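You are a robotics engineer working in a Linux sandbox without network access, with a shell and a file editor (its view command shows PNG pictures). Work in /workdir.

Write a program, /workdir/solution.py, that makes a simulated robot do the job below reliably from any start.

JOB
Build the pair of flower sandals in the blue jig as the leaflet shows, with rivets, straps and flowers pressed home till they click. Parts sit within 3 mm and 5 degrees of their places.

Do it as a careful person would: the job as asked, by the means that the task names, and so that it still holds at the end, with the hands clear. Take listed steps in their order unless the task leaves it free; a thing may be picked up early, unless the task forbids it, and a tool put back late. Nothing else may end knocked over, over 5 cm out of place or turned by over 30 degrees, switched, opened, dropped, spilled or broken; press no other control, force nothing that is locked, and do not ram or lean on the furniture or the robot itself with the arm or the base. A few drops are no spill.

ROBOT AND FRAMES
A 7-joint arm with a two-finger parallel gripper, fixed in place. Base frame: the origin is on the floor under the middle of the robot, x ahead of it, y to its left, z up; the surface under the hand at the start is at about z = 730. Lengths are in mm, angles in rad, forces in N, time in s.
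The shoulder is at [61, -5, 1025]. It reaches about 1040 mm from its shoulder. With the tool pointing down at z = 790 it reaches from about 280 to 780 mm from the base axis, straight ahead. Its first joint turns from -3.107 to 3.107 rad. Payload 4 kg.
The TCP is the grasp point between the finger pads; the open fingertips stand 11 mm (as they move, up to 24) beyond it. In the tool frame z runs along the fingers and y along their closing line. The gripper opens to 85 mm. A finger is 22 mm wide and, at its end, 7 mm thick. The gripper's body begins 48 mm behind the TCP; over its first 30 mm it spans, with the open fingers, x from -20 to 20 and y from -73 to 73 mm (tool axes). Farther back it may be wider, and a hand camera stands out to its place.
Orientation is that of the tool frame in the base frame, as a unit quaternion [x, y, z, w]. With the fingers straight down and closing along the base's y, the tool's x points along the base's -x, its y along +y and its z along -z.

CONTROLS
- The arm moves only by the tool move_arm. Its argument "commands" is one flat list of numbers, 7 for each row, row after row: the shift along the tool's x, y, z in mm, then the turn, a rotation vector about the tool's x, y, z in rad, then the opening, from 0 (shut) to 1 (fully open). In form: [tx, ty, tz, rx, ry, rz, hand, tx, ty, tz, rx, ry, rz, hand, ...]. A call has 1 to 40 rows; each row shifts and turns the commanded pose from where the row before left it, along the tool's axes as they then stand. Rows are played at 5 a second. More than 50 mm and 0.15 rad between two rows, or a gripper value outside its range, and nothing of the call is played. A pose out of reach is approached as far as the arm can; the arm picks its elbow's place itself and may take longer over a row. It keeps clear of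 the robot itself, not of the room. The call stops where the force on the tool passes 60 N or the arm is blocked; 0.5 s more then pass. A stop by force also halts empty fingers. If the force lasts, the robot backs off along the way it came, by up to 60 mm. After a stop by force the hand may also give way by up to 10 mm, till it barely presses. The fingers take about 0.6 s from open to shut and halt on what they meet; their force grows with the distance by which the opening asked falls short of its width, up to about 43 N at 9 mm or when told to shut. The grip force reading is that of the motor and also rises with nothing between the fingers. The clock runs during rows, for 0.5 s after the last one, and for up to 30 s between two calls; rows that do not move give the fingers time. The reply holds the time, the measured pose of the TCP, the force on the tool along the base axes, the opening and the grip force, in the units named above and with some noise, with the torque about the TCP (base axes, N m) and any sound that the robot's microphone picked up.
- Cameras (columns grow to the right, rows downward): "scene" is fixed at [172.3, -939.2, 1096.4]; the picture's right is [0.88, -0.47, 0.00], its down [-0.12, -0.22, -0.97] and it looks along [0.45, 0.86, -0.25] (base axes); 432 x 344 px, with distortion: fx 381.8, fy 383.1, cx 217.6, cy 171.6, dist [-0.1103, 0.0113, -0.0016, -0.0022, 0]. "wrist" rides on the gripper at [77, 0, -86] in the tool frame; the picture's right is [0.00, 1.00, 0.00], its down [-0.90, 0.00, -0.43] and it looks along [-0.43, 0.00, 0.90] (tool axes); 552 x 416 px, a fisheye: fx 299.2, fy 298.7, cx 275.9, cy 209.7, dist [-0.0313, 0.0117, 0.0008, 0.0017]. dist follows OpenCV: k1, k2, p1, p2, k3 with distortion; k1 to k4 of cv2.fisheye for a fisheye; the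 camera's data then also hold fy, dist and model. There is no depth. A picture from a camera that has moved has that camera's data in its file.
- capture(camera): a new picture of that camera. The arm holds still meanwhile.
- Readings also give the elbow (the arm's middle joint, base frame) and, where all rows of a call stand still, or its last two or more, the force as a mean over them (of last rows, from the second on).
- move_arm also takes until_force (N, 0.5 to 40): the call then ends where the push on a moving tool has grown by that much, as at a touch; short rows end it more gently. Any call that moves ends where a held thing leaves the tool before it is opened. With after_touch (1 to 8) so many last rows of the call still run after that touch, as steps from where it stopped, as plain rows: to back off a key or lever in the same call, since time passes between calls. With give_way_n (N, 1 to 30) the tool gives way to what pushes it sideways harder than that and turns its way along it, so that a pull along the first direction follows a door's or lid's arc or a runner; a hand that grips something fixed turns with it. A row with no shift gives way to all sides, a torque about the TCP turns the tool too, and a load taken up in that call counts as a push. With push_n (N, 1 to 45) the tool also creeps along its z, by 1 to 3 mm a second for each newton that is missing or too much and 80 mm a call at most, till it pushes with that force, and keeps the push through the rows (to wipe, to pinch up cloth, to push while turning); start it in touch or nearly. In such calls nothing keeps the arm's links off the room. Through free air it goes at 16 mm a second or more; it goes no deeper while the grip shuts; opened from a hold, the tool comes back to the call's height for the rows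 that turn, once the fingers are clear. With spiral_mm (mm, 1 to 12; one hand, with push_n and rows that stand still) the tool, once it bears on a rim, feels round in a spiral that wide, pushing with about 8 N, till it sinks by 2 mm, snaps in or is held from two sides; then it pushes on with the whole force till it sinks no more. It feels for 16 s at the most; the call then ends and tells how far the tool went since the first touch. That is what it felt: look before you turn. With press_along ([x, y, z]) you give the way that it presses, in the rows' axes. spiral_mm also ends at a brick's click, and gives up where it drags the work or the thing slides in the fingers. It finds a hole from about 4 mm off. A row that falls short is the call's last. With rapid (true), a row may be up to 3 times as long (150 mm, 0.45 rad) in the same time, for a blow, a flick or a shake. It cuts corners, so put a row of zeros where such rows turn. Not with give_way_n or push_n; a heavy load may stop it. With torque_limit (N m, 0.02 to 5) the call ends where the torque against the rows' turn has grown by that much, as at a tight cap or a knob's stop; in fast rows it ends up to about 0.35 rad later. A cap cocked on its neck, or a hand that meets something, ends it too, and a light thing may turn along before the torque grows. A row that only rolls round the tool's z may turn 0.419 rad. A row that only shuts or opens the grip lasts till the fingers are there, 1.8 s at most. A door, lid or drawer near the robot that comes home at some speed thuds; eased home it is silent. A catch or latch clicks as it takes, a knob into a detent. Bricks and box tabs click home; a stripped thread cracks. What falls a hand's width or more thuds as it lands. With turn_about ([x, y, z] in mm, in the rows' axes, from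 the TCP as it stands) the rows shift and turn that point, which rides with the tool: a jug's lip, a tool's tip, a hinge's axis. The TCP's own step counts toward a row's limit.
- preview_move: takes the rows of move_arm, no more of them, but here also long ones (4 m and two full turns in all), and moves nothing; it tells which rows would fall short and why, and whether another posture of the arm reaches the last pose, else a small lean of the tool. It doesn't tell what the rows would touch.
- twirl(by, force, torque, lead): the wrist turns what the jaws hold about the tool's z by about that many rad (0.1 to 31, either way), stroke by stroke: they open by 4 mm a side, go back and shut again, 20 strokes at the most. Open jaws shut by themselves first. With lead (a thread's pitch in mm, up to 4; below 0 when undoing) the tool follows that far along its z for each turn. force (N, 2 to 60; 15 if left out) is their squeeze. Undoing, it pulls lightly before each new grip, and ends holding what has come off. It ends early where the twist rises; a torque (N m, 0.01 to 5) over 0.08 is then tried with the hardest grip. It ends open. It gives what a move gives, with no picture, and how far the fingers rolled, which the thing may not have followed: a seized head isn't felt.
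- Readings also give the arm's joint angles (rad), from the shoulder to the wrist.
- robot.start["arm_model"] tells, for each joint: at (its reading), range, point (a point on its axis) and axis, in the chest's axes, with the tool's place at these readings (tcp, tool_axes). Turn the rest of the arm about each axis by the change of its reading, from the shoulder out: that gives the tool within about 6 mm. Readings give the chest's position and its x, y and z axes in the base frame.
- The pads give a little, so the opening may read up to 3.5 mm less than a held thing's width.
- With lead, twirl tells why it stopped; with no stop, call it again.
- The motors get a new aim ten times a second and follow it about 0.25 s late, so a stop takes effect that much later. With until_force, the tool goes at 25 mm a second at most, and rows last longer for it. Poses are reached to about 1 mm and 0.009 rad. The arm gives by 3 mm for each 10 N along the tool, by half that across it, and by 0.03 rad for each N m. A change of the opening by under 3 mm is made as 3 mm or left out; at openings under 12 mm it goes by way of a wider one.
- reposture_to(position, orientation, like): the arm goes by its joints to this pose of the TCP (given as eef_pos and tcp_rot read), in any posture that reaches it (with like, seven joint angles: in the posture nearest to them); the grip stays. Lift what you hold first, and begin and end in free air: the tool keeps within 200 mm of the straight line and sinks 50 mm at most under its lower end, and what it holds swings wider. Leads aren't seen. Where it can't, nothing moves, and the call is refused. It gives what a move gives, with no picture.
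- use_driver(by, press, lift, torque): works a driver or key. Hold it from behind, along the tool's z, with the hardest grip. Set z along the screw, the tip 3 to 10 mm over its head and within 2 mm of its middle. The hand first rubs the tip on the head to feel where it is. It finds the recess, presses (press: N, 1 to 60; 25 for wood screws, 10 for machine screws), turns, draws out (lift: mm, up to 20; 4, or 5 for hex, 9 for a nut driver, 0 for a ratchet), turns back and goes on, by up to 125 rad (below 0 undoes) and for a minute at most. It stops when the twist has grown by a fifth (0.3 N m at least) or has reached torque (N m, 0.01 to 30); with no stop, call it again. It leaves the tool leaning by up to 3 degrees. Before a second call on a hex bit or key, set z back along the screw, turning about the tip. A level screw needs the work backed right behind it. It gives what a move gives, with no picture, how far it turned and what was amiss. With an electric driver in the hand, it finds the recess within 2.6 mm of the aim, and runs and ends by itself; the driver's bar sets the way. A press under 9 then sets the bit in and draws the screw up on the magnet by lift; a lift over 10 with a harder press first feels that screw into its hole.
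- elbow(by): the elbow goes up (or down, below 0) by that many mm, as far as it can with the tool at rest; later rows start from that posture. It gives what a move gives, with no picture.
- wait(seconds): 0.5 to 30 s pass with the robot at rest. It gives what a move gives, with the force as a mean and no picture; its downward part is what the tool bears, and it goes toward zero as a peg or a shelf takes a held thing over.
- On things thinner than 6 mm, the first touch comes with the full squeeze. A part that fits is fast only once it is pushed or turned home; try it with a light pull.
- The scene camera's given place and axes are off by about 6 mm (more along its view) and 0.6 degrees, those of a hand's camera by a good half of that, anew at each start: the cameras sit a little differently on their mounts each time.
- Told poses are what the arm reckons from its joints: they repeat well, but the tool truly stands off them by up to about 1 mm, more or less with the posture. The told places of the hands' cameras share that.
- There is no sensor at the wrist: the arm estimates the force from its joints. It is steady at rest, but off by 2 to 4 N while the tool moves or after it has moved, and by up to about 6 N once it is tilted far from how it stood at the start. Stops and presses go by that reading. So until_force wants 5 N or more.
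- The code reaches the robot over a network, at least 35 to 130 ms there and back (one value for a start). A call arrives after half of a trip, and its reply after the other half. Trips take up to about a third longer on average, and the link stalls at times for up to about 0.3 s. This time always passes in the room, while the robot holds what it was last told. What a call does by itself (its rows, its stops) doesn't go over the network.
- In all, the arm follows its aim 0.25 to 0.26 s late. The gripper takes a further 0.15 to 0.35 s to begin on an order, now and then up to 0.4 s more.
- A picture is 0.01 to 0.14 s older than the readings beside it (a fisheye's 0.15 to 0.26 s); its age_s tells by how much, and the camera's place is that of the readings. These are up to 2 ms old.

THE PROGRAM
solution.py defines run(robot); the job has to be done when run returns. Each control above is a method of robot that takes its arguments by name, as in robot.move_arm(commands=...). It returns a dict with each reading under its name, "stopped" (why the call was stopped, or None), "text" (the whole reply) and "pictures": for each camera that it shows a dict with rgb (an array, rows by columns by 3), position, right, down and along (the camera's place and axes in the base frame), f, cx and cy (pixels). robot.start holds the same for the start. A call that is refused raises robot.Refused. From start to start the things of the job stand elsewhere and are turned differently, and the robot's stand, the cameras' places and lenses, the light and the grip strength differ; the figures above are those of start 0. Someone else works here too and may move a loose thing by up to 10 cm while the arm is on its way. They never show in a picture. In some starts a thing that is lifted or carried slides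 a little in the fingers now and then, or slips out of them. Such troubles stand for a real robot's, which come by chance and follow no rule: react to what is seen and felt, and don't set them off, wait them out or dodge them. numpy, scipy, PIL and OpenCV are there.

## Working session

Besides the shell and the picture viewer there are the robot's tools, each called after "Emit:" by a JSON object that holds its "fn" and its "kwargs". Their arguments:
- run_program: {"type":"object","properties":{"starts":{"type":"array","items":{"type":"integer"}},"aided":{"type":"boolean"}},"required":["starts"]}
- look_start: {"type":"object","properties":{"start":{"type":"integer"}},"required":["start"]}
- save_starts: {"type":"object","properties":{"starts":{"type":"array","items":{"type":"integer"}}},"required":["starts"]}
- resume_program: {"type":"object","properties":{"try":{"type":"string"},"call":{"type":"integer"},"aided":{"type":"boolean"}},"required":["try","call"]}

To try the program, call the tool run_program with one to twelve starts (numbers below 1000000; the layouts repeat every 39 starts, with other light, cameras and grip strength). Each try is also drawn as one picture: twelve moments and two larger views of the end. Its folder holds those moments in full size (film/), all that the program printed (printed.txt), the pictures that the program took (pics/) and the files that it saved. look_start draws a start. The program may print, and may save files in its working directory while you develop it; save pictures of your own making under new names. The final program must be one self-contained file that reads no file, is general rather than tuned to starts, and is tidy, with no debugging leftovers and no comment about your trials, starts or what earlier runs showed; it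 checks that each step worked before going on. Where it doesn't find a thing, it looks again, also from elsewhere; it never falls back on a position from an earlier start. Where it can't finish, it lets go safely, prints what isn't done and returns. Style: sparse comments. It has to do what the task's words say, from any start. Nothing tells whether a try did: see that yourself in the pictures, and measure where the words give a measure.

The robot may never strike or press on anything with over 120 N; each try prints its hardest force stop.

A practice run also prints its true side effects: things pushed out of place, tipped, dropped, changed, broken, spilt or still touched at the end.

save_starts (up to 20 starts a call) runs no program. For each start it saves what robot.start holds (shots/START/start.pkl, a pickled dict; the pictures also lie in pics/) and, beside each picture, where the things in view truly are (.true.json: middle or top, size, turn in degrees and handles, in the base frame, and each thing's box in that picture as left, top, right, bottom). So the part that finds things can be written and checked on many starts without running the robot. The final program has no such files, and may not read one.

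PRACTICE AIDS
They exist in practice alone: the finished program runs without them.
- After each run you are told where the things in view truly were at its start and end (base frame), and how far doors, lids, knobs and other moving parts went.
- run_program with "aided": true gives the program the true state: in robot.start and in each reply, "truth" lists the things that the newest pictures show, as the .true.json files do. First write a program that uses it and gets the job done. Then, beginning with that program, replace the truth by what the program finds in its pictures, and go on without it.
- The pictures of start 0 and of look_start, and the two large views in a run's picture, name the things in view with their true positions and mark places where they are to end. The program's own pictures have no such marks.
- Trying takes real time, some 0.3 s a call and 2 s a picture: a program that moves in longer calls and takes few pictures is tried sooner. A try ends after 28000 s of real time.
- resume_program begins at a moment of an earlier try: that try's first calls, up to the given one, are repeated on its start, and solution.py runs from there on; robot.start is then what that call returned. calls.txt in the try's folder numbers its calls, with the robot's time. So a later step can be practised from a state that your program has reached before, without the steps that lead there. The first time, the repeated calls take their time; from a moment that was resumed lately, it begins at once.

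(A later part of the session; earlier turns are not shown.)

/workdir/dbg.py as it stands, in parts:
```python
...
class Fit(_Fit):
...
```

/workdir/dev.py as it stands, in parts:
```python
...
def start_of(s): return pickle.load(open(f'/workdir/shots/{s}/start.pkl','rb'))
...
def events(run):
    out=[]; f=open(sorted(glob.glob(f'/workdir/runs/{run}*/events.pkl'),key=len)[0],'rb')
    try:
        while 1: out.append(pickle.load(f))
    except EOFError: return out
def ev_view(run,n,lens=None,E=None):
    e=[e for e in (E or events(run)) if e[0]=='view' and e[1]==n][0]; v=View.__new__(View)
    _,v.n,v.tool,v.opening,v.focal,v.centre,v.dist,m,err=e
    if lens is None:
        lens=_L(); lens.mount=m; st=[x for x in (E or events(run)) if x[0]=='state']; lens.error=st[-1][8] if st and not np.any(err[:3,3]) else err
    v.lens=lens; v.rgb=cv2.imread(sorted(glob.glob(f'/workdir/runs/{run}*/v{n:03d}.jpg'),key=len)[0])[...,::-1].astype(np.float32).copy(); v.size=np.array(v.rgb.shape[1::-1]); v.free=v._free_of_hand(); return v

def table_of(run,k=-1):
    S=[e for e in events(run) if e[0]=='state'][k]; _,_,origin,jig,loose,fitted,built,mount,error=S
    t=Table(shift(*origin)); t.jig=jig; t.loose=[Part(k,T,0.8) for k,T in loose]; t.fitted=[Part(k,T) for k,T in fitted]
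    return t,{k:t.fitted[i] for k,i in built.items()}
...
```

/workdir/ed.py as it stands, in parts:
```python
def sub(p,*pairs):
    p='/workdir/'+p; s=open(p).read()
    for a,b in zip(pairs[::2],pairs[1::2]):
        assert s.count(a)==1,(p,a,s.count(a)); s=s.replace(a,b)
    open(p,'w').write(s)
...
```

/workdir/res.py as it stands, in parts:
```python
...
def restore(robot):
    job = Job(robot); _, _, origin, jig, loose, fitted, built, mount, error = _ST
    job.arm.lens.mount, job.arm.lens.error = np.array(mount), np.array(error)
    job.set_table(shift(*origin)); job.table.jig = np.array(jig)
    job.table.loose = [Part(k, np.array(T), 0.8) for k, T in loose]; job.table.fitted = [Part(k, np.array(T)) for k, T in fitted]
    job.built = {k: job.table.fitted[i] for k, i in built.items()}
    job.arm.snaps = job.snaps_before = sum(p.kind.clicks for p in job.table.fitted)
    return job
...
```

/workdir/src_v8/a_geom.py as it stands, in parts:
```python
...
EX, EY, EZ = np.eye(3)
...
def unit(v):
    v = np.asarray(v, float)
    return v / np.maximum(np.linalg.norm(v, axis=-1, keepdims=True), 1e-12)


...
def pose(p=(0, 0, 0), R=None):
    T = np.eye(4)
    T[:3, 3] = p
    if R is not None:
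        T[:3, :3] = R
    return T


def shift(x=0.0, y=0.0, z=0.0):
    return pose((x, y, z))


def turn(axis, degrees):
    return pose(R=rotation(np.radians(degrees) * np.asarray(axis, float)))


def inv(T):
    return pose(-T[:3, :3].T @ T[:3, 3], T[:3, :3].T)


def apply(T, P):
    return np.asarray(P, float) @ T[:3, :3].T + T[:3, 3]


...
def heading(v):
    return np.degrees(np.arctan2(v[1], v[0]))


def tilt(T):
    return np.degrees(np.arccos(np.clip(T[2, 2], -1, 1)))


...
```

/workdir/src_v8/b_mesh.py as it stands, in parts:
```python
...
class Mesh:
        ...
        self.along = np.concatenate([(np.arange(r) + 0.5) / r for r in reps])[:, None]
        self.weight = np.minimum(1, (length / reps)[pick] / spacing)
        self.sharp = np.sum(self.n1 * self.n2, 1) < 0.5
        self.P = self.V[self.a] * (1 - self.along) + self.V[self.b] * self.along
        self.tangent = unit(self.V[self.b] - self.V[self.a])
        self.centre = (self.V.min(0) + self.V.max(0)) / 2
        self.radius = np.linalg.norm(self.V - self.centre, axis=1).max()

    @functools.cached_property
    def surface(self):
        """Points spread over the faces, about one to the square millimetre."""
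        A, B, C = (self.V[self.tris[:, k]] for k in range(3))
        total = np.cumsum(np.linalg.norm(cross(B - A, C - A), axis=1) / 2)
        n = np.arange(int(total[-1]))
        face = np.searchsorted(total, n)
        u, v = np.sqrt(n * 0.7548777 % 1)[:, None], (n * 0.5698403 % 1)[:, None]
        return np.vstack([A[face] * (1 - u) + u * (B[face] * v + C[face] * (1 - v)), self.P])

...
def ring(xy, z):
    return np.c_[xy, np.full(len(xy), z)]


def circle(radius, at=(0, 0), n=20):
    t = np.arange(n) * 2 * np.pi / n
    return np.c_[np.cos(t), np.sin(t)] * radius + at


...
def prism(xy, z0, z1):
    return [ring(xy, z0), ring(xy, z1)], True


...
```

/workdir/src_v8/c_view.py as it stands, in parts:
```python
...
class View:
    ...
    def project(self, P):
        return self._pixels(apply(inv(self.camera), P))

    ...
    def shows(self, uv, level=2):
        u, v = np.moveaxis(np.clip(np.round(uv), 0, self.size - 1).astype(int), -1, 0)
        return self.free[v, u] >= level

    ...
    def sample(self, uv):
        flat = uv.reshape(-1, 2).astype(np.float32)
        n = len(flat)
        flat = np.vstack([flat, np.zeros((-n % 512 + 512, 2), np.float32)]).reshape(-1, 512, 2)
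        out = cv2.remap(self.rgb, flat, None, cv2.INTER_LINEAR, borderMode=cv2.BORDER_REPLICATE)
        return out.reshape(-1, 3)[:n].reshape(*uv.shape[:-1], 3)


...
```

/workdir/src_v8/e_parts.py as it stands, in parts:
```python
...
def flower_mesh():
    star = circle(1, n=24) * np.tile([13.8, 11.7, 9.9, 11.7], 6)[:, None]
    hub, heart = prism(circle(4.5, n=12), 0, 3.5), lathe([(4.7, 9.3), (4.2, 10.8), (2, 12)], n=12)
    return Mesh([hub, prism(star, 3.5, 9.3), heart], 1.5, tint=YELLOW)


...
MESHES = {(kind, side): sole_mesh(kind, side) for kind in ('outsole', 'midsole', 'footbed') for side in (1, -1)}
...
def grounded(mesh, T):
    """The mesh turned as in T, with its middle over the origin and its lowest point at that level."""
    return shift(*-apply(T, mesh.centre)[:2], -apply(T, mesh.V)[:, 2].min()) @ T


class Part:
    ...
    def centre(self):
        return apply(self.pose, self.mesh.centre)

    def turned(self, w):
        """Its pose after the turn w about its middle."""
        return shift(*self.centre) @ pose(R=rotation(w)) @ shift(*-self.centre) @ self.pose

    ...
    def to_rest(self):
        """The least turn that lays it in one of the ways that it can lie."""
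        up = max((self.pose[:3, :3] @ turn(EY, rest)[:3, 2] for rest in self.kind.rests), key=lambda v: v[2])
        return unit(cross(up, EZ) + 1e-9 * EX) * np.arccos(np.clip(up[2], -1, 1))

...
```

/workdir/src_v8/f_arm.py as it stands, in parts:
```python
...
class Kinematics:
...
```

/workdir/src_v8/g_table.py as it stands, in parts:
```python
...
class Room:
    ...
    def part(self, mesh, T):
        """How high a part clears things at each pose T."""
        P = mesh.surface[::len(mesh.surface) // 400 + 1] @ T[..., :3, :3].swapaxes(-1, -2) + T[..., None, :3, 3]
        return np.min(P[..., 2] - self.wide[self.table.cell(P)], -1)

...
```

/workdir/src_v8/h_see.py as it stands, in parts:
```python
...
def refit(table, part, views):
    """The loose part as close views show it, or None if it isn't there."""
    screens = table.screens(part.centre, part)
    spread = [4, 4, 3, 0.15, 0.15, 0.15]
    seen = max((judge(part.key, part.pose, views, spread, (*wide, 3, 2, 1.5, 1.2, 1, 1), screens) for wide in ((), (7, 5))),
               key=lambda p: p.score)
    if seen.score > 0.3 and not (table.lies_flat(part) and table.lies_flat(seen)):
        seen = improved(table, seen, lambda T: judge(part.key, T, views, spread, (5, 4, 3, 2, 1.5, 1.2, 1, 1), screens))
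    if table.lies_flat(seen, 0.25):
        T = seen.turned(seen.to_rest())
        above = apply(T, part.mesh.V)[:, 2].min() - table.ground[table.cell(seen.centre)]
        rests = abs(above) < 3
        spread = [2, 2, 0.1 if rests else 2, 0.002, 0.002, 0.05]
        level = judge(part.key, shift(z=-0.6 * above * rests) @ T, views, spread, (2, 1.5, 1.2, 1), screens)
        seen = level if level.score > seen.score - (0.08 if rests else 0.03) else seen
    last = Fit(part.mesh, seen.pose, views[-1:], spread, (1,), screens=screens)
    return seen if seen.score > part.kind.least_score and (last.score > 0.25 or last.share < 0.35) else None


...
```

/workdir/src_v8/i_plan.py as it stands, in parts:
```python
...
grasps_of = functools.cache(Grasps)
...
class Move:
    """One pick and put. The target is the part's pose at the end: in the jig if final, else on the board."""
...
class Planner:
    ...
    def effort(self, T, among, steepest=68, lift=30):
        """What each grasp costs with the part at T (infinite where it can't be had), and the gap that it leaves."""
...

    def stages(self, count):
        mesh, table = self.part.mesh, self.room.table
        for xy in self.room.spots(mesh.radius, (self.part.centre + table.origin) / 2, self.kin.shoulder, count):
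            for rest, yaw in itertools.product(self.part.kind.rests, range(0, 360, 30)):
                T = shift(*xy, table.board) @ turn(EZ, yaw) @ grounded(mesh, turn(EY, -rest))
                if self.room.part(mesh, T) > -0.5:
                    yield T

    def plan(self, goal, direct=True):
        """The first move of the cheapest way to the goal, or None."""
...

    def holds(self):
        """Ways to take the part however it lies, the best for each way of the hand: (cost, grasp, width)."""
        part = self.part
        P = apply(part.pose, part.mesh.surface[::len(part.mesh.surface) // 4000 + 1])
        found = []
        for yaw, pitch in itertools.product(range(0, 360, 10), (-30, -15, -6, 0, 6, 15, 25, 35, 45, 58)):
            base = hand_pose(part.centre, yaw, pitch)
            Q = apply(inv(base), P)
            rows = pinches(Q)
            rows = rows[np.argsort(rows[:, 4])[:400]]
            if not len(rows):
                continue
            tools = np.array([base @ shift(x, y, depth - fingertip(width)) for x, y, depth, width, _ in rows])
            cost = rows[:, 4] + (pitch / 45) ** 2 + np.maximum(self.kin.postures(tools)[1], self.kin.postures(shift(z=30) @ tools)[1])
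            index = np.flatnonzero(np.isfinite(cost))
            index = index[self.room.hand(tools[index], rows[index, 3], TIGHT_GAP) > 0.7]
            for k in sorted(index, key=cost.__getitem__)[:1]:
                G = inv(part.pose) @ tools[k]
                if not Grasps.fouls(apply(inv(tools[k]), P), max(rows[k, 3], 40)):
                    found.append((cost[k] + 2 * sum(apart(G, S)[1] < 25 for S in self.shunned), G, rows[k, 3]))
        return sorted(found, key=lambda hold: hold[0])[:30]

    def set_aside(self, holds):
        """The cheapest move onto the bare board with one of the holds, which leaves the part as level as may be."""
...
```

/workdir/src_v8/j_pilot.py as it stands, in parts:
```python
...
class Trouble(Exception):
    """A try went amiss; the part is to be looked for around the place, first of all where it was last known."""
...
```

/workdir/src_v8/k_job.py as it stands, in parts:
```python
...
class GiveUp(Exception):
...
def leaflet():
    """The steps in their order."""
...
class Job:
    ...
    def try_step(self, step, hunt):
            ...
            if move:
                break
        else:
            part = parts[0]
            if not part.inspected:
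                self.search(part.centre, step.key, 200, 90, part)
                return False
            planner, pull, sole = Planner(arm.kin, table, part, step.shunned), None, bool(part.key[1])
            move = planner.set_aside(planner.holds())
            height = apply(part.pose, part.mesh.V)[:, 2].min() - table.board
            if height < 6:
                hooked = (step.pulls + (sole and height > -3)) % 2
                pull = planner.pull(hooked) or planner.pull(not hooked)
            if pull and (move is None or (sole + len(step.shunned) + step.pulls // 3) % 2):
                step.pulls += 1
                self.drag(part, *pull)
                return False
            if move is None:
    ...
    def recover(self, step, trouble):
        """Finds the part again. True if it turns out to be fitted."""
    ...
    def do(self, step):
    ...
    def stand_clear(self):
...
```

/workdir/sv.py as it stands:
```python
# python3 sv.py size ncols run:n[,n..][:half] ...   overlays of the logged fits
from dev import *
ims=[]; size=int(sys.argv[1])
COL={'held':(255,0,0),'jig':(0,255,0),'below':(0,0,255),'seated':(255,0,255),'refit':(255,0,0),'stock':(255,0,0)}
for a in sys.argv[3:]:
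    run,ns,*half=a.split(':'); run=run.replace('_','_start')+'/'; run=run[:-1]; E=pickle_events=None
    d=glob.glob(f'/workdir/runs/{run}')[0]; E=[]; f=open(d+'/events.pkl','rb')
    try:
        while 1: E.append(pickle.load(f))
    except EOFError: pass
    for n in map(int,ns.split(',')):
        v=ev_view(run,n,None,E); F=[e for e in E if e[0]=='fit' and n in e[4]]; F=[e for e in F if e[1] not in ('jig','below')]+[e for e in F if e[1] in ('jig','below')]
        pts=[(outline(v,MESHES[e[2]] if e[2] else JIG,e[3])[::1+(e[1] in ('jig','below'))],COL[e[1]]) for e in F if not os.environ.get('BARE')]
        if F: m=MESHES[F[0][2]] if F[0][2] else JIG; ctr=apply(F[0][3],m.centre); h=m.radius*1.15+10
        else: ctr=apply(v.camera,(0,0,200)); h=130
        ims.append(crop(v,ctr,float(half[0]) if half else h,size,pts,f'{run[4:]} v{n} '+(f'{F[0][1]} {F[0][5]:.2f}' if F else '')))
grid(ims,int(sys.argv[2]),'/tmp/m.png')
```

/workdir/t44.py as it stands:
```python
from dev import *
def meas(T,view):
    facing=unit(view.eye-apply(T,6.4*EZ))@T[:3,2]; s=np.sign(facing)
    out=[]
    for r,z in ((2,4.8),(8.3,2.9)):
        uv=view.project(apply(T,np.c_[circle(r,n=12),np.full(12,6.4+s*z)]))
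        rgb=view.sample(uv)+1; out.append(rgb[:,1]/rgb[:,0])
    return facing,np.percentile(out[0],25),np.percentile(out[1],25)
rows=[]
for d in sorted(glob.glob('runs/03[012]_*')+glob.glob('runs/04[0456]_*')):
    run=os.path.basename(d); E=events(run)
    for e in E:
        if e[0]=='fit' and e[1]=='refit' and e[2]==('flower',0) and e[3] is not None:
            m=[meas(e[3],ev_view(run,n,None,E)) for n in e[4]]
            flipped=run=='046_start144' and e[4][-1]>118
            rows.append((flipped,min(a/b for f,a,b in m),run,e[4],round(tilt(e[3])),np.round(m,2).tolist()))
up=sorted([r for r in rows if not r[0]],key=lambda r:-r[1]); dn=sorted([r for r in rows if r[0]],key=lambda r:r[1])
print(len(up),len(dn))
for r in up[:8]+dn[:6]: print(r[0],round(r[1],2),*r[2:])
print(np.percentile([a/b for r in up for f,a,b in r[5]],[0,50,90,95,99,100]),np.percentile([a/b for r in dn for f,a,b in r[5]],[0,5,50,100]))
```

```bash
cd /workdir && BARE=1 python3 sv.py 200 6 032_92:153,154,155 045_139:115,116,117 040_103:107,108 032_65:117,118 044_119:105,106 046_143:140,141 032_62:115,116 046_144:527,349:22
sed -i 's|rgb=view.sample(uv)+1; out.append(rgb\[:,1\]/rgb\[:,0\])|R,G,B=view.sample(uv).T; out.append((R-G)/(np.abs(R-B)+10))|; s|return facing,np.percentile(out\[0\],25),np.percentile(out\[1\],25)|return facing,np.percentile(out[0],75),np.percentile(out[1],75)|; s|min(a/b for f,a,b in m)|min(b-a for f,a,b in m)|; s|\[a/b for|[b-a for|g; s|((2,4.8)|((3,4.6)|' t44.py; timeout 550 python3 t44.py
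```

```text
171 37
False -0.2 040_start103 [107, 108] 0 [[0.98, 0.48, 0.3], [0.85, 0.49, 0.28]]
False -0.22 032_start92 [153, 154] 0 [[0.99, 0.17, 0.0], [0.88, 0.17, -0.04]]
False -0.23 044_start124 [121, 122] 0 [[0.99, 0.39, 0.19], [0.88, 0.56, 0.33]]
False -0.24 044_start121 [133, 134] 0 [[0.99, 0.43, 0.2], [0.89, 0.49, 0.31]]
False -0.25 032_start47 [118, 119] 0 [[0.98, 0.51, 0.3], [0.83, 0.52, 0.27]]
False -0.25 040_start91 [102, 103] 0 [[0.99, 0.43, 0.18], [0.87, 0.49, 0.3]]
False -0.26 046_start144 [113, 114] 0 [[0.99, 0.44, 0.21], [0.88, 0.59, 0.34]]
False -0.26 031_start26 [210, 211] 0 [[0.99, 0.42, 0.16], [0.88, 0.44, 0.18]]
True -0.04 046_start144 [122, 123] 0 [[0.98, 0.27, 0.23], [0.86, 0.33, 0.33]]
True -0.03 046_start144 [186, 187] 0 [[0.98, 0.27, 0.23], [0.86, 0.31, 0.33]]
True -0.02 046_start144 [591, 592] 0 [[1.0, 0.24, 0.22], [0.95, 0.33, 0.33]]
True -0.02 046_start144 [461, 462] 0 [[1.0, 0.26, 0.24], [0.95, 0.27, 0.32]]
True -0.02 046_start144 [269, 270] 0 [[0.99, 0.27, 0.32], [0.86, 0.34, 0.32]]
True -0.02 046_start144 [202, 203] 0 [[0.98, 0.25, 0.23], [0.86, 0.32, 0.33]]
[-1.18 -0.31 -0.23 -0.19 -0.15  0.  ] [-0.04 -0.02  0.01  0.15]
```

View /tmp/m.png

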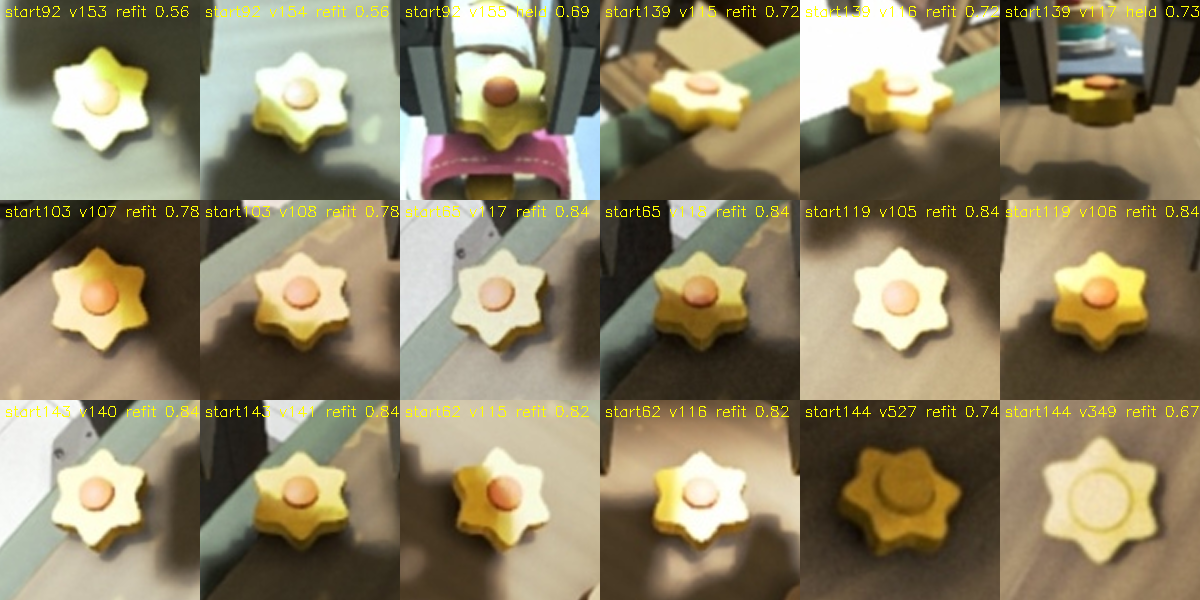

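```bash
cd /workdir && cat ed.py && python3 - <<'E'
from ed import *
sub('src/e_parts.py',"prism(circle(4.5, n=12), 0, 3.5)","prism(circle(6, n=12), 0, 3.5)")
sub('src/h_see.py','''@functools.cache
def templates(''','''def by_its_heart(T, views):
    """The flower's pose T, turned over if the views show the orange heart to be on its other face."""
    middle, vote = T @ shift(z=6.4), 0
    for view in views:
        facing = unit(apply(inv(middle), view.eye))[2]
        uv = view.project(apply(middle, [ring(circle(r, n=12), z * np.sign(facing))[:12] for r, z in ((3, 4.6), (8.3, 2.9))]))
        red, green, blue = view.sample(uv).T
        heart, petals = np.percentile((red - green) / (np.abs(red - blue) + 10), 75, axis=0)
        if abs(facing) > 0.3 and view.shows(uv).all() and np.median(blue[:, 0]) < 215:
            vote += facing * (heart - petals - 0.08)
    return T if vote >= 0 else middle @ turn(EX, 180) @ shift(z=-6.4)


@functools.cache
def templates(''')
sub('src/h_see.py','''    last = Fit(part.mesh, seen.pose, views[-1:]''','''    if part.name == 'flower':
        seen.pose = by_its_heart(seen.pose, views)
    last = Fit(part.mesh, seen.pose, views[-1:]''')
sub('src/i_plan.py','''    def stages(self, count):''','''    def stages(self, count, lean=0, spin=0):''')
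sub('src/i_plan.py','''grounded(mesh, turn(EY, -rest))''','''grounded(mesh, turn(EY, lean - rest) @ turn(EZ, spin))''')
sub('src/i_plan.py','''    def holds(self):''','''    def turn_over(self):
        """A move that turns an overturned flower back as far as the hand can, or None."""
        here, gaps = self.effort(self.part.pose, np.ones(len(self.poor), bool))
        for lean in (45, 60, 75, 90):
            stages = [T for spin in range(0, 360, 60) for T in self.stages(2, lean, spin)]
            total = np.array([here + self.poor + self.effort(shift(z=2) @ T, np.isfinite(here))[0] for T in stages])
            if np.isfinite(total).any():
                s, k = np.unravel_index(total.argmin(), total.shape)
                return Move(self.grasps.poses[k], self.grasps.widths[k], gaps[k], stages[s])
        return None

    def holds(self):''')
E
grep -n "^def ring" -A4 src/b_mesh.py; grep -n "^def apply" -A4 src/a_geom.py; cat mkres.py; cat /tmp/c.py; sed -n 1,200p dbg.py | grep -n "def \|wrap" | head -60
```

```text
def sub(p,*pairs):
    p='/workdir/'+p; s=open(p).read()
    for a,b in zip(pairs[::2],pairs[1::2]):
        assert s.count(a)==1,(p,a,s.count(a)); s=s.replace(a,b)
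    open(p,'w').write(s)
def between(p,a,b,new):
    p='/workdir/'+p; s=open(p).read(); i=s.index(a); j=s.index(b,i) if b else len(s); open(p,'w').write(s[:i]+new+s[j:])
93:def ring(xy, z):
94-    return np.c_[xy, np.full(len(xy), z)]
95-
96-
97-def circle(radius, at=(0, 0), n=20):
69:def apply(T, P):
70-    return np.asarray(P, float) @ T[:3, :3].T + T[:3, 3]
71-
72-
73-def nudge(T, d):
# python3 mkres.py run call  -> res.py: restore(job) gives the state logged at or before that call
import sys,pickle,base64,glob
f=open(f'/workdir/runs/{sys.argv[1]}/events.pkl','rb'); E=[]
try:
    while 1: E.append(pickle.load(f))
except EOFError: pass
S=[e for e in E if e[0]=='state' and e[1]<=int(sys.argv[2])][-1]
import numpy as np
def plain(x):
    if isinstance(x,np.ndarray): return x.tolist()
    if isinstance(x,(list,tuple)): return type(x)(plain(y) for y in x)
    if isinstance(x,dict): return {k:plain(v) for k,v in x.items()}
    return x
print('state at call',S[1],'fitted',len(S[5]))
open('/workdir/res.py','w').write(f'_ST = {plain(S)!r}\n'+'''
def restore(robot):
    job = Job(robot); _, _, origin, jig, loose, fitted, built, mount, error = _ST
    job.arm.lens.mount, job.arm.lens.error = np.array(mount), np.array(error)
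    job.set_table(shift(*origin)); job.table.jig = np.array(jig)
    job.table.loose = [Part(k, np.array(T), 0.8) for k, T in loose]; job.table.fitted = [Part(k, np.array(T)) for k, T in fitted]
    job.built = {k: job.table.fitted[i] for k, i in built.items()}
    job.arm.snaps = job.snaps_before = sum(p.kind.clicks for p in job.table.fitted)
    return job
def go_on(robot, count=99):
    job = restore(robot); steps = leaflet()[len(job.table.fitted):][:count]
    try:
        while steps:
            job.do(steps[0]); steps.pop(0); job.tighten()
    except (GiveUp, Trouble) as why: print('Stopped', why)
    job.stand_clear()
''')
_ST108 = ('state', 670, [719.9273877376829, 105.71360259722688, 752.6871032575848], [[0.9999370250742338, 0.011222561458557677, 0.0, 720.0363576270579], [-0.011222561458557677, 0.9999370250742338, 0.0, 106.1293676876237], [0.0, 0.0, 1.0, 752.5794107744439], [0.0, 0.0, 0.0, 1.0]], [(('toe strap', 0), [[0.019513397471568446, 0.7739689485663007, -0.6329228183390855, 598.6182894922429], [-0.03136728793623728, 0.6332056426699197, 0.7733477273119115, -53.853762666839515], [0.9993174273305964, 0.004762430697485408, 0.03663330025004408, 746.1760886703165], [0.0, 0.0, 0.0, 1.0]]), (('flower', 0), [[-0.8982403557253423, 0.4356365556485325, 0.05818122316601289, 471.96505460978415], [-0.43716595780654194, -0.8992356750931397, -0.01615939277552672, 128.07210496627116], [0.04527900928133208, -0.03994986886672092, 0.998175244782214, 737.2006645064848], [0.0, 0.0, 0.0, 1.0]]), (('flower', 0), [[0.9981156957558841, 0.060728661923493375, -0.00877994913023627, 579.9295916366269], [-0.061015089154888305, 0.9974428098015369, -0.03721558908086647, -150.75994555091668], [0.0064974442028017925, 0.03768117296737086, 0.9992686888032839, 737.833550971126], [0.0, 0.0, 0.0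, 1.0]])], [(('outsole', 1), [[0.9997274858009411, 0.023344252700188323, 0.0, 716.8659457936724], [-0.02334425270018832, 0.9997274858009406, 0.0, 152.96738278800132], [0.0, 0.0, 1.0, 752.5794107744439], [0.0, 0.0, 0.0, 1.0]]), (('outsole', -1), [[0.9999993112015926, -0.0011737105014732931, 0.0, 715.25223992374], [0.0011737105014732983, 0.9999993112015924, 0.0, 59.53527353207574], [0.0, 0.0, 1.0, 752.5794107744439], [0.0, 0.0, 0.0, 1.0]]), (('midsole', 1), [[0.9992726181216552, 0.03813442896246501, 0.0, 716.669460351124], [-0.038134428962464995, 0.9992726181216554, 0.0, 152.95904414995124], [0.0, 0.0, 1.0, 760.5794107744439], [0.0, 0.0, 0.0, 1.0]]), (('midsole', -1), [[0.9999946397519226, -0.0032742124891831765, 0.0, 714.8709006917495], [0.0032742124891831765, 0.9999946397519223, 0.0, 59.738507002680414], [0.0, 0.0, 1.0, 760.5794107744439], [0.0, 0.0, 0.0, 1.0]]), (('footbed', 1), [[0.9999224844025125, 0.012450911063336775, 0.0, 718.0490908269945], [-0.012450911063336775, 0.9999224844025125, 0.0, 154.34488479654874], [0.0, 0.0, 1.0, 768.5794107744439], [0.0, 0.0, 0.0, 1.0]]), (('footbed', -1), [[0.9999576207451342, 0.009206340952313994, 0.0, 716.118978462832], [-0.009206340952313992, 0.9999576207451343, 0.0, 60.474630115303604], [0.0, 0.0, 1.0, 768.5794107744439], [0.0, 0.0, 0.0, 1.0]]), (('cushion', 0), [[0.9992404044991949, 0.038969398459370294, 0.0, 679.9903523583886], [-0.03896939845937029, 0.9992404044991952, 0.0, 154.49538705837864], [0.0, 0.0, 1.0, 776.5794107744439], [0.0, 0.0, 0.0, 1.0]]), (('cushion', 0), [[0.9999994302967234, 0.0010674297304134575, 0.0, 678.2206265364978], [-0.001067429730413458, 0.9999994302967231, 0.0, 60.00189305687147], [0.0, 0.0, 1.0, 776.5794107744439], [0.0, 0.0, 0.0, 1.0]]), (('rivet', 0), [[0.9997876736753462, 0.02060600802775842, 0.0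, 680.2166206445281], [-0.020606008027758412, 0.999787673675346, 0.0, 154.56740437279643], [0.0, 0.0, 1.0, 780.5794107744439], [0.0, 0.0, 0.0, 1.0]]), (('rivet', 0), [[0.9999978931682574, 0.0020527199141653716, 0.0, 678.4301576091268], [-0.002052719914165371, 0.9999978931682576, 0.0, 60.35649486820789], [0.0, 0.0, 1.0, 780.5794107744439], [0.0, 0.0, 0.0, 1.0]]), (('rivet', 0), [[0.9998337931084187, 0.01823146067742346, 0.0, 753.710317976171], [-0.01823146067742346, 0.9998337931084185, 0.0, 153.14954286387672], [0.0, 0.0, 1.0, 776.5794107744439], [0.0, 0.0, 0.0, 1.0]]), (('rivet', 0), [[0.9999879215365772, 0.004914954827548294, 0.0, 751.6827597888639], [-0.0049149548275482955, 0.9999879215365771, 0.0, 59.987009090039145], [0.0, 0.0, 1.0, 776.5794107744439], [0.0, 0.0, 0.0, 1.0]]), (('heel strap', 0), [[0.9996336859743948, 0.027064623870384007, 0.0, 684.5426651537464], [-0.027064623870384007, 0.9996336859743947, 0.0, 154.84472256731527], [0.0, 0.0, 1.0, 768.5794107744439], [0.0, 0.0, 0.0, 1.0]]), (('heel strap', 0), [[0.9999801216010372, 0.006305267859089191, 0.0, 681.9744221434403], [-0.006305267859089189, 0.9999801216010372, 0.0, 60.672952556656654], [0.0, 0.0, 1.0, 768.5794107744439], [0.0, 0.0, 0.0, 1.0]]), (('instep strap', 0), [[0.9998662203075306, 0.016356695507732208, 0.0, 715.1675361532103], [-0.016356695507732208, 0.9998662203075307, 0.0, 156.07456542070412], [0.0, 0.0, 1.0, 768.5794107744439], [0.0, 0.0, 0.0, 1.0]]), (('instep strap', 0), [[0.9999576207451342, 0.009206340952313994, 0.0, 713.1006929186921], [-0.009206340952313992, 0.9999576207451343, 0.0, 58.50233389667027], [0.0, 0.0, 1.0, 768.5794107744439], [0.0, 0.0, 0.0, 1.0]]), (('toe strap', 0), [[0.9999224844025125, 0.012450911063336775, 0.0, 748.9267741373308], [-0.012450911063336775, 0.9999224844025125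, 0.0, 152.36027566964762], [0.0, 0.0, 1.0, 768.5794107744439], [0.0, 0.0, 0.0, 1.0]])], {('outsole', 1): 0, ('outsole', -1): 1, ('midsole', 1): 2, ('midsole', -1): 3, ('footbed', 1): 4, ('footbed', -1): 5, ('cushion', 1): 6, ('cushion', -1): 7, ('rivet', 1): 10, ('rivet', -1): 11, ('heel strap', 1): 12, ('heel strap', -1): 13, ('instep strap', 1): 14, ('instep strap', -1): 15, ('toe strap', 1): 16}, [[0.0011195565944965569, -0.9029581963345953, -0.4297269391895352, 76.60000000000002], [0.999998635216499, 0.000488805623406946, 0.0015781743256624847, 1.1999999999999886], [-0.001214972498196465, -0.4297281195607721, 0.9029575112377057, -86.20000000000005], [0.0, 0.0, 0.0, 1.0]], [[0.9999952190098005, 0.00013672994945860813, 0.003089217127713545, -6.007267488983908], [-0.00013323326128093836, 0.9999993503233574, -0.0011320785136681895, 2.5043134743702944], [-0.00308936990975929, 0.0011316615147391814, 0.9999945875532411, 7.210249216948386], [0.0, 0.0, 0.0, 1.0]])
def custom(robot):
    global _ST
    is108 = robot.start['time'] > 850
    if is108: _ST = _ST108
    job = restore(robot); steps = leaflet()[len(job.table.fitted):]
    if is108:
        job.table.loose = [p for p in job.table.loose if p.name != 'toe strap']
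        job.recover(steps[0], Trouble('x', (534, -34, 781)))
    else:
        p = [p for p in job.table.loose if p.name == 'toe strap'][0]; job.table.loose.remove(p)
        job.arm.held = Part(p.key, inv(hand_pose((474.8, -81.6, 762.4), -27, -46)) @ p.pose)
        job.arm.held_width = job.arm.free_width = job.arm.opening; job.arm.asked = job.arm.opening - 4.7
        job.arm.snaps -= 2
        job.put_back()
    for s in steps[:1]:
        job.do(s); job.tighten()
    job.stand_clear()
4:def note(*a):
7:def ps(T): return '%s y%.1f t%.1f' % (T[:3, 3], heading(T[:3, 0]), tilt(T))
8:def hs(T): return '%s yaw %.0f pitch %.0f' % (T[:3, 3], heading(T[:3, 0]), np.degrees(np.arcsin(T[2, 0])))
9:def ds(A, B):
12:    def __init__(s, r): s._r = r
13:    def __getattr__(s, n):
16:        def call(**k):
31:def _wrap(cls, name, after=None, before=None):
33:    def g(*a, **k):
40:def _looked(v, b, arm):
45:def _truth(key, T):
52:def ev(tag, key, T, views, score): _pk.dump(('fit', tag, key, T, [v.n for v in views], score), open('events.pkl', 'ab'))
53:def state(job): _pk.dump(('state', _S['calls'], job.table.origin, job.table.jig, [(p.key, p.pose) for p in job.table.loose], [(p.key, p.pose) for p in job.table.fitted], {k: job.table.fitted.index(p) for k, p in job.built.items() if p in job.table.fitted}, job.arm.lens.mount, job.arm.lens.error), open('events.pkl', 'ab'))
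54:_wrap(Arm, 'look', _looked)
55:_wrap(Job, 'find_work', lambda r, b, j: note('jig', ps(j.table.jig), 'lens', j.arm.lens.error[:3, 3]))
56:_wrap(Job, 'feel_jig', lambda r, b, j: note('felt', r))
57:_wrap(Job, 'refind_jig', lambda r, b, j: note('REFIND jig', ps(j.table.jig)))
58:def _stock(r, b, table, views, low, high, wanted=None):
62:_wrap(None, 'take_stock', _stock, lambda table, *a, **k: list(table.loose))
63:def _refit(r, b, table, part, views):
65:_wrap(None, 'refit', _refit)
66:_wrap(Job, 'do', None, lambda j, s: (note('== STEP', s, 'q', j.arm.joints, 'wall %.0f' % (_time.time() - _T0)), state(j)))
67:_wrap(Job, 'pick', lambda r, b, *a: r or note('  REPLAN'), lambda j, p, m, pl: note(' pick', p.key, 'final' if m.final else 'rough' if m.rough else 'stage', hs(p.pose @ m.grasp), 'w%.0f g%.0f' % (m.width, m.gap), '->', hs(m.target @ m.grasp)))
68:_wrap(Job, 'drag', None, lambda j, p, t, o, w: note(' DRAG', p.key, hs(t), w, 'open %.0f' % o))
69:def _waylog(r, b, a, T, toward):
73:_wrap(Pilot, '_way', lambda *a: _S.update(ways=_S['ways'] + 1))
74:_wrap(Pilot, '_best_way', _waylog, lambda *a: _S.update(ways=0))
75:_wrap(Job, 'put_back', None, lambda j: note(' PUT BACK'))
76:_wrap(Pilot, 'take', lambda r, b, a, p, m: note('  grip %.1f of %.1f f%.0f' % (a.opening, m.width, a.reading['gripper_force']), 'off', ds(inv(m.grasp), a.held.pose)))
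77:_wrap(Pilot, 'lower', lambda r, b, a, T, step=5, force=6: note('  lower f%d left %.1f %s F%s xy%s w%.1f' % (force, r, 'STOP' if a.reading['stopped'] else '', a.force, (a.tool - T)[:2, 3], a.opening)))
78:_wrap(Arm, 'settle', lambda r, b, a, T, *k: note('  settle', ds(T, a.tool)))
79:_wrap(None, 'likeliest', lambda r, b, stops, sunk: stops and note('  PECK', np.array(stops[-1]), 'sunk %.1f' % sunk, '->', r))
82:    def __init__(s, mesh, T, views, *a, **k):
84:def _held(r, b, j, v):
86:_wrap(Job, 'measure_held', _held, lambda j, v: (_FITS.clear(), j.arm.held.pose)[1])
87:def _work(r, b, j, v, s):
91:_wrap(Job, 'measure_work', _work, lambda *a: _FITS.clear())
92:def _insp(r, b, j, s, p):
95:_wrap(Job, 'inspect', _insp)
96:_wrap(Job, 'press', lambda r, b, j, p, seat, f: note('  press', f, 'met', r, 'snaps', j.arm.snaps))
97:_wrap(Pilot, 'push', lambda r, b, a, f, idle, floor: note('  pushed', _S['most'], 'height %.1f' % (a.tool[2, 3] - floor - 7), 'then', a.force - idle, 'snaps', a.snaps, 'w', a.opening, a.squeeze), lambda *a: _S.update(most=np.zeros(3)))
99:def _tr(s, what, place, part=None): note(' TROUBLE', what, np.array(place).round()); _N['trouble'].append(what.replace('the ', ''))
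100:_wrap(Trouble, '__init__', None, _tr)
102:def run(robot):
104:    def mine(j, robot): init(j, robot); _S['arm'] = j.arm; _S['job'] = j
114:def _lens(s, start):
119:def _limit(j, step, hunt):
122:_wrap(Job, 'try_step', None, _limit)
123:_wrap(Table, 'way_out', lambda r, b, t, p: r.any() and note('  WAY OUT', r))
124:_wrap(Job, 'tighten', None, lambda j: j.arm.snaps != sum(p.kind.clicks for p in j.table.fitted) and note(' TIGHTEN', j.arm.snaps))
```

```bash
cd /workdir && python3 - <<'E'
from ed import *
sub('src/h_see.py',"z * np.sign(facing))[:12] for","z * np.sign(facing)) for")
sub('src/k_job.py','''            move = planner.set_aside(planner.holds())
''','''            overturned = part.name == 'flower' and tilt(part.pose) > 100
            move = (overturned and planner.turn_over()) or planner.set_aside(planner.holds())
''')
E
cat > t45.py <<'E'
from dev import *
import time
kin=Kinematics(start_of(0))
def hs(T): return '%s yaw %.0f pitch %.0f' % (T[:3, 3].round(), heading(T[:3, 0]), np.degrees(np.arcsin(T[2, 0])))
run='046_start144'; E=events(run)
S=[e for e in E if e[0]=='state']; t,_=table_of(run,max(k for k,s in enumerate(S) if s[1]<=760))
F=[e for e in E if e[0]=='fit' and e[1]=='refit' and e[2]==('flower',0)]
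for e in F[:7]:
    p=Part(e[2],e[3],0.8); t.loose=[p]; V=[ev_view(run,n,None,E) for n in e[4]]
    s=refit(t,p,V); p.pose=s.pose; s2=refit(t,p,V); print(e[4],round(tilt(e[3])),round(tilt(s.pose)),round(s.score,2),s.centre.round(1),s2 and (round(tilt(s2.pose)),round(s2.score,2),s2.centre.round(1)))
    if tilt(s.pose)>100:
        p.pose=s2.pose; t0=time.time()
        pl=Planner(kin,t,p); m=pl.plan(shift(651,110,803)); print(' plan',m and m.final)
        m=pl.turn_over(); print(' turn',m and (hs(p.pose@m.grasp),hs(m.target@m.grasp),round(tilt(m.target))),round(time.time()-t0,1))
        if m:
            for lean in (90,):
                p.pose=m.target; p.pose=p.turned(-p.to_rest()*(90/tilt(m.target)-1)); p.pose=shift(*p.centre[:2],t.board)@grounded(p.mesh,p.pose)
                m=Planner(kin,t,p).plan(shift(651,110,803)); print('  next',round(tilt(p.pose)),m and (hs(p.pose@m.grasp),hs(m.target@m.grasp)))
n=0
for d in sorted(glob.glob('runs/03[012]_*')+glob.glob('runs/04[0456]_*')):
    run=os.path.basename(d); E=events(run)
    for e in E:
        if e[0]=='fit' and e[1]=='refit' and e[2]==('flower',0) and e[3] is not None:
            T=by_its_heart(e[3],[ev_view(run,n,None,E) for n in e[4]]); n+=1
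            if (T is not e[3])!=(run=='046_start144' and e[4][-1]>118): print('WRONG',run,e[4])
print(n)
E
timeout 570 python3 t45.py
```

```text
[113, 114] 0 0 0.8 [430.8 407.9 744.8] (0, np.float64(0.8), array([430.8, 407.9, 744.8]))
[117, 118] 50 50 0.75 [359.1  60.  739.6] (50, np.float64(0.75), array([359.1,  60. , 739.6]))
[119, 120, 121] 0 180 0.68 [410.   35.9 745.6] (177, np.float64(0.6), array([409.7,  35.4, 744.5]))
 plan None
 turn ('[406.  23. 762.] yaw 75 pitch 57', '[542. -34. 763.] yaw -90 pitch -45', 75) 36.6
  next 90 None
[122, 123] 0 180 0.69 [409.8  34.9 745.5] (177, np.float64(0.68), array([409.7,  34.4, 744.4]))
 plan None
 turn ('[406.  22. 762.] yaw 73 pitch 57', '[542. -34. 763.] yaw -90 pitch -45', 75) 37.4
  next 90 None
[138, 139] 0 180 0.67 [616.1 -15.2 745.2] (177, np.float64(0.67), array([616.3, -15.6, 743.9]))
 plan None
 turn ('[621. -23. 765.] yaw 121 pitch 42', '[606. -33. 763.] yaw -120 pitch -45', 90) 33.8
  next 90 None
[154, 155] 0 180 0.73 [615.  -14.3 745.6] (178, np.float64(0.67), array([614.8, -14. , 744.7]))
 plan None
 turn ('[608. -28. 762.] yaw 56 pitch 61', '[606. -32. 763.] yaw -120 pitch -45', 75) 33.0
  next 90 None
[170, 171] 0 180 0.7 [615.5 -15.2 745.5] (177, np.float64(0.68), array([615.7, -14.8, 744.3]))
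 plan None
 turn ('[609. -28. 761.] yaw 62 pitch 63', '[607. -32. 763.] yaw -120 pitch -45', 75) 35.4
  next 90 None
208
```

```bash
cd /workdir && cat > t46.py <<'E'
from dev import *
import time
kin=Kinematics(start_of(0))
def hs(T): return '%s yaw %.0f pitch %.0f' % (T[:3, 3].round(), heading(T[:3, 0]), np.degrees(np.arcsin(T[2, 0])))
run='046_start144'; E=events(run)
S=[e for e in E if e[0]=='state']; t,_=table_of(run,max(k for k,s in enumerate(S) if s[1]<=760))
key=('flower',0); G=grasps_of(key); print(len(G.poses))
import collections
print(sorted(collections.Counter(np.round(np.degrees(np.arccos(-G.poses[:,2,2]))).tolist()).items()))
for xy in ((542,-34),(606,-33),(480,250)):
  for yaw in range(0,360,60):
    p=Part(key,shift(*xy,t.board)@turn(EZ,yaw)@grounded(MESHES[key],turn(EY,90)),0.8); t.loose=[p]
    t0=time.time(); pl=Planner(kin,t,p); here,_=pl.effort(p.pose,np.ones(len(pl.poor),bool))
    m=pl.plan(shift(651,110,803))
    print(xy,yaw,sorted(set(np.round(np.degrees(np.arccos(-G.poses[np.isfinite(here),2,2]))).tolist())),m and (hs(p.pose@m.grasp),hs(m.target@m.grasp)),round(time.time()-t0))
E
timeout 570 python3 t46.py
```

```text
17280
[(0.0, 840), (15.0, 1680), (30.0, 1440), (45.0, 1680), (60.0, 1440), (75.0, 1200), (90.0, 720), (105.0, 1200), (120.0, 1440), (135.0, 1680), (150.0, 1440), (165.0, 1680), (180.0, 840)]
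(542, -34) 0 [60.0, 75.0, 90.0, 105.0, 120.0] ('[559. -34. 766.] yaw 0 pitch -30', '[525. -79. 762.] yaw -60 pitch 60') 10
(542, -34) 60 [45.0, 60.0, 75.0, 90.0, 105.0, 120.0, 135.0, 150.0] ('[552. -18. 766.] yaw -120 pitch 45', '[582. -27. 764.] yaw -90 pitch -45') 10
(542, -34) 120 [30.0, 45.0, 60.0, 75.0, 90.0, 105.0, 120.0, 135.0, 150.0] ('[533. -18. 768.] yaw -60 pitch 60', '[658.  97. 827.] yaw -60 pitch -30') 9
(542, -34) 180 [60.0, 75.0, 90.0, 105.0, 120.0] ('[525. -34. 766.] yaw 180 pitch -30', '[525. -79. 762.] yaw -60 pitch 60') 9
(542, -34) 240 [30.0, 45.0, 60.0, 75.0, 90.0, 105.0, 120.0, 135.0] ('[533. -50. 768.] yaw 60 pitch 60', '[658.  97. 827.] yaw -60 pitch -30') 9
(542, -34) 300 [30.0, 45.0, 60.0, 75.0, 90.0, 105.0, 120.0, 135.0, 150.0] ('[552. -50. 766.] yaw -60 pitch -45', '[582. -27. 764.] yaw 90 pitch 45') 9
(606, -33) 0 [60.0, 75.0, 90.0, 105.0, 120.0, 135.0, 150.0] ('[623. -33. 766.] yaw 0 pitch -30', '[601. -21. 762.] yaw 30 pitch 60') 9
(606, -33) 60 [45.0, 60.0, 75.0, 90.0, 105.0, 120.0, 135.0, 150.0] ('[616. -17. 766.] yaw -120 pitch 45', '[605. -26. 764.] yaw -120 pitch -45') 9
(606, -33) 120 [45.0, 60.0, 75.0, 90.0, 105.0, 120.0, 135.0] ('[596. -17. 766.] yaw -60 pitch 45', '[605. -26. 764.] yaw -120 pitch -45') 9
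(606, -33) 180 [30.0, 45.0, 60.0, 75.0, 90.0, 105.0, 120.0] ('[587. -33. 766.] yaw -0 pitch 45', '[605. -26. 764.] yaw -120 pitch -45') 9
(606, -33) 240 [30.0, 45.0, 60.0, 75.0, 90.0, 105.0, 120.0, 135.0] ('[597. -49. 768.] yaw 60 pitch 60', '[658.  97. 827.] yaw -60 pitch -30') 9
(606, -33) 300 [45.0, 60.0, 75.0, 90.0, 105.0, 120.0, 135.0] ('[616. -49. 766.] yaw -60 pitch -45', '[600. -21. 764.] yaw 30 pitch 45') 10
(480, 250) 0 [60.0, 75.0, 90.0, 105.0, 120.0, 135.0, 150.0] ('[497. 250. 766.] yaw 0 pitch -30', '[464. 371. 762.] yaw 0 pitch 60') 9
(480, 250) 60 [45.0, 60.0, 75.0, 90.0, 105.0, 120.0, 135.0, 150.0] ('[488. 265. 766.] yaw 60 pitch -30', '[464. 371. 762.] yaw 0 pitch 60') 10
(480, 250) 120 [30.0, 45.0, 60.0, 75.0, 90.0, 105.0, 120.0] ('[471. 266. 768.] yaw -60 pitch 60', '[658.  97. 827.] yaw -60 pitch -30') 10
(480, 250) 180 [30.0, 45.0, 60.0, 75.0, 90.0, 105.0, 120.0] ('[462. 250. 768.] yaw -0 pitch 60', '[658.  97. 827.] yaw -60 pitch -30') 10
(480, 250) 240 [30.0, 45.0, 60.0, 75.0, 90.0, 105.0, 120.0, 135.0] ('[471. 234. 768.] yaw 60 pitch 60', '[658.  97. 827.] yaw -60 pitch -30') 9
(480, 250) 300 [60.0, 75.0, 90.0, 105.0, 120.0, 135.0, 150.0] None 35
```

```bash
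cd /workdir && python3 - <<'E'
from ed import *
sub('src/k_job.py',"tilt(part.pose) > 100","tilt(part.pose) > 70")
E
cat > /tmp/c.py <<'E'
def custom(robot):
    job = restore(robot); step = leaflet()[-1]
    job.table.loose = []
    job.recover(step, Trouble('x', (410, 35, 745) if robot.start['time'] < 1000 else (615, -15, 745)))
    n = [0]; inner = job.try_step
    def limited(*a):
        n[0] += 1
        if n[0] > 10: raise GiveUp('dev limit')
        return inner(*a)
    job.try_step = limited
    try: job.do(step)
    except GiveUp as e: print(e)
    job.stand_clear()
E
python3 mkres.py 046_start144 754 && python3 build.py dbg.py res.py /tmp/c.py
```

```text
state at call 731 fitted 19
```

Emit:
{"fn": "resume_program", "kwargs": {"try": "046_start144", "call": 754}}

```text
start 144: the program ran to its end; ended at 1101 s after 85 calls; force stops 0; side effects: none; picture: runs/047_start144/film.png
truly, at the start (base frame, mm): left outsole middle [635.0, 325.0, 755.0], turned -90.0 degrees; left midsole middle [635.0, 425.0, 743.0], turned -90.0 degrees; left footbed middle [611.0, 576.0, 743.0], turned -58.0 degrees; heel cushion middle [420.0, 210.0, 749.0], turned -90.0 degrees; right outsole middle [635.0, -15.0, 755.0], turned -90.0 degrees; right midsole middle [635.0, -115.0, 743.0], turned -90.0 degrees; right footbed middle [557.0, -306.0, 740.0], turned 91.0 degrees; heel cushion middle [420.0, 100.0, 749.0], turned -90.0 degrees; sole rivet middle [477.0, 263.0, 743.0], turned -140.0 degrees; sole rivet middle [502.0, 51.0, 743.0], turned 7.0 degrees; toe strap middle [505.0, 325.0, 758.0], turned -90.0 degrees; flower button middle [430.0, 407.0, 745.0], turned 72.0 degrees; instep strap middle [394.0, 362.0, 747.0], turned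 145.0 degrees; heel strap middle [446.0, 616.0, 741.0], turned 157.0 degrees; sole rivet middle [426.0, 142.0, 743.0], turned -143.0 degrees; sole rivet middle [545.0, 10.0, 743.0], turned 158.0 degrees
truly, at the end (base frame, mm): left outsole middle [622.0, 202.0, 769.0], turned -90.0 degrees; left midsole middle [622.0, 201.0, 765.0], turned -90.0 degrees; left footbed middle [622.0, 202.0, 773.0], turned -90.0 degrees; heel cushion middle [581.0, 202.0, 779.0], turned 111.0 degrees; right outsole middle [622.0, 108.0, 769.0], turned -89.0 degrees; right midsole middle [622.0, 108.0, 765.0], turned -89.0 degrees; right footbed middle [622.0, 109.0, 773.0], turned -89.0 degrees; heel cushion middle [581.0, 108.0, 779.0], turned -93.0 degrees; sole rivet middle [581.0, 202.0, 785.0], turned 70.0 degrees; sole rivet middle [581.0, 107.0, 785.0], turned -24.0 degrees; toe strap middle [650.0, 201.0, 788.0], turned -90.0 degrees; flower button middle [650.0, 201.0, 809.0], turned -29.0 degrees; instep strap middle [616.0, 204.0, 792.0], turned -90.0 degrees; heel strap middle [575.0, 108.0, 789.0], turned -89.0 degrees; toe strap middle [650.0, 110.0, 788.0], turned -89.0 degrees; flower button middle [650.0, 110.0, 809.0], turned 151.0 degrees
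fitted 20 t 1101 wall 1750 ['x', 'part is not where it was']
```

```bash
cd /workdir; cut -c1-170 $(ls -d runs/047*)/log.txt | head -90
```

```text
 963 c0  TROUBLE x [410  35 745]
 975 c11 stock v1 ('flower', 0) gone [] new ["('flower', 0) [410.  35. 745.] t4 0.74"] missing []
 975 c11   refit v3 ('flower', 0) 0.73 [410.3  35.2 751.8] y13.5 t180.0 moved [ 0.   0.5 13.3] [-171.7  -41.5    1.6] 
 975 c11 == STEP right flower q [-0.   0.2  0.   2.2 -0.   0.6  0. ] wall 1560
 975 c11  pick ('flower', 0) stage [419.7  25.3 764.7] yaw -46 pitch -45 w25 g8 -> [471.6 258.9 761.6] yaw 90 pitch 60
1011 c17   refit v5 ('flower', 0) 0.65 [409.3  34.9 750.6] y13.7 t179.7 moved [-1.  -0.3 -1.2] [0.2 0.2 0.1] 
1014 c19   lower f8 left -0.5  F[-2.   0.7  1.8] xy[0.3 0.3] w40.8
1016 c20   grip 24.8 of 24.8 f18 off [ 0.2 -0.4 -0.2] [ 0.1 -0.   0. ]
1024 c24   held v6 True 0.59 0.58 0.59 0.59 0.42 [ 0.1 -0.3  0.1] [-0.3  0.3  2.2] 
1026 c26   lower f8 left 6.2 STOP F[1.1 2.6 2.5] xy[0.3 0.8] w24.0
1029 c28  pick ('flower', 0) final [471.9 281.6 765.3] yaw 150 pitch 0 w25 g8 -> [651.  111.1 828.6] yaw 0 pitch 0
1036 c34   refit v8 ('flower', 0) NOT SEEN 
1036 c34  TROUBLE the part is not where it was [472. 282. 745.]
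1050 c45 stock v9 ('flower', 0) gone [] new ["('flower', 0) [475. 264. 744.] t3 0.77"] missing []
1050 c45   refit v11 ('flower', 0) 0.76 [475.2 263.9 738.7] y40.1 t0.0 moved [ 0.4 -0.2  0.7] [-1.5 -2.6 -0. ] 
1050 c45  pick ('flower', 0) final [475.2 263.9 764.7] yaw 160 pitch 0 w25 g8 -> [651.  111.1 828.6] yaw 0 pitch 0
1062 c51   refit v13 ('flower', 0) 0.76 [474.5 263.5 738.6] y40.2 t0.0 moved [-0.6 -0.4 -0.1] [-0. -0.  0.] 
1064 c53   lower f6 left -0.1  F[-0.3  1.4 -0.9] xy[-1.3  0. ] w40.8
1065 c54   grip 24.8 of 24.8 f18 off [-0.2  0.3 -0.1] [ 0.   0.1 -0.2]
1073 c58   held v14 True 0.68 0.69 0.68 0.44 0.35 [ 0.5 -0.5  0.1] [ 0.3 -0.  -0. ] 
1073 c58   work v14 0.65/0.53 [ 0.2 -0.4  0.2] [-0.4 -0.1  0.2] 0.58/0.63 [ 0.1 -0.1 -0. ] [ 0.  -0.   0.2]
1078 c64   settle [-0.4 -0.1 -0.5] [ 0.2  0.2 -0.3]
1080 c65   lower f6 left 5.6 STOP F[-1.4  1.7  1. ] xy[-0.2  0.3] w24.8
1082 c69   work v15 0.65/0.54 [-0.2 -0.3 -0.4] [-0.4 -0.2  0.1] 0.66/0.71 [0.1 0.  0.1] [ 0.  -0.   0.1]
1082 c69   seated True 0.75/1.00 [0.4 1.7 1.  0.3] 
1088 c74   settle [-0.   0.1  0.4] [-0.2 -0.1  0.2]
1090 c75   lower f6 left 9.0 STOP F[-0.8  1.1  1.3] xy[0.4 0.1] w0.0
1091 c78       ! move_arm ['heard: snap']
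1093 c79   pushed [-2.6  0.5 21.8] height 0.5 then [0.8 1.6 3. ] snaps 12 w 0.0 39.0
1094 c80   press 47 met True snaps 12
```

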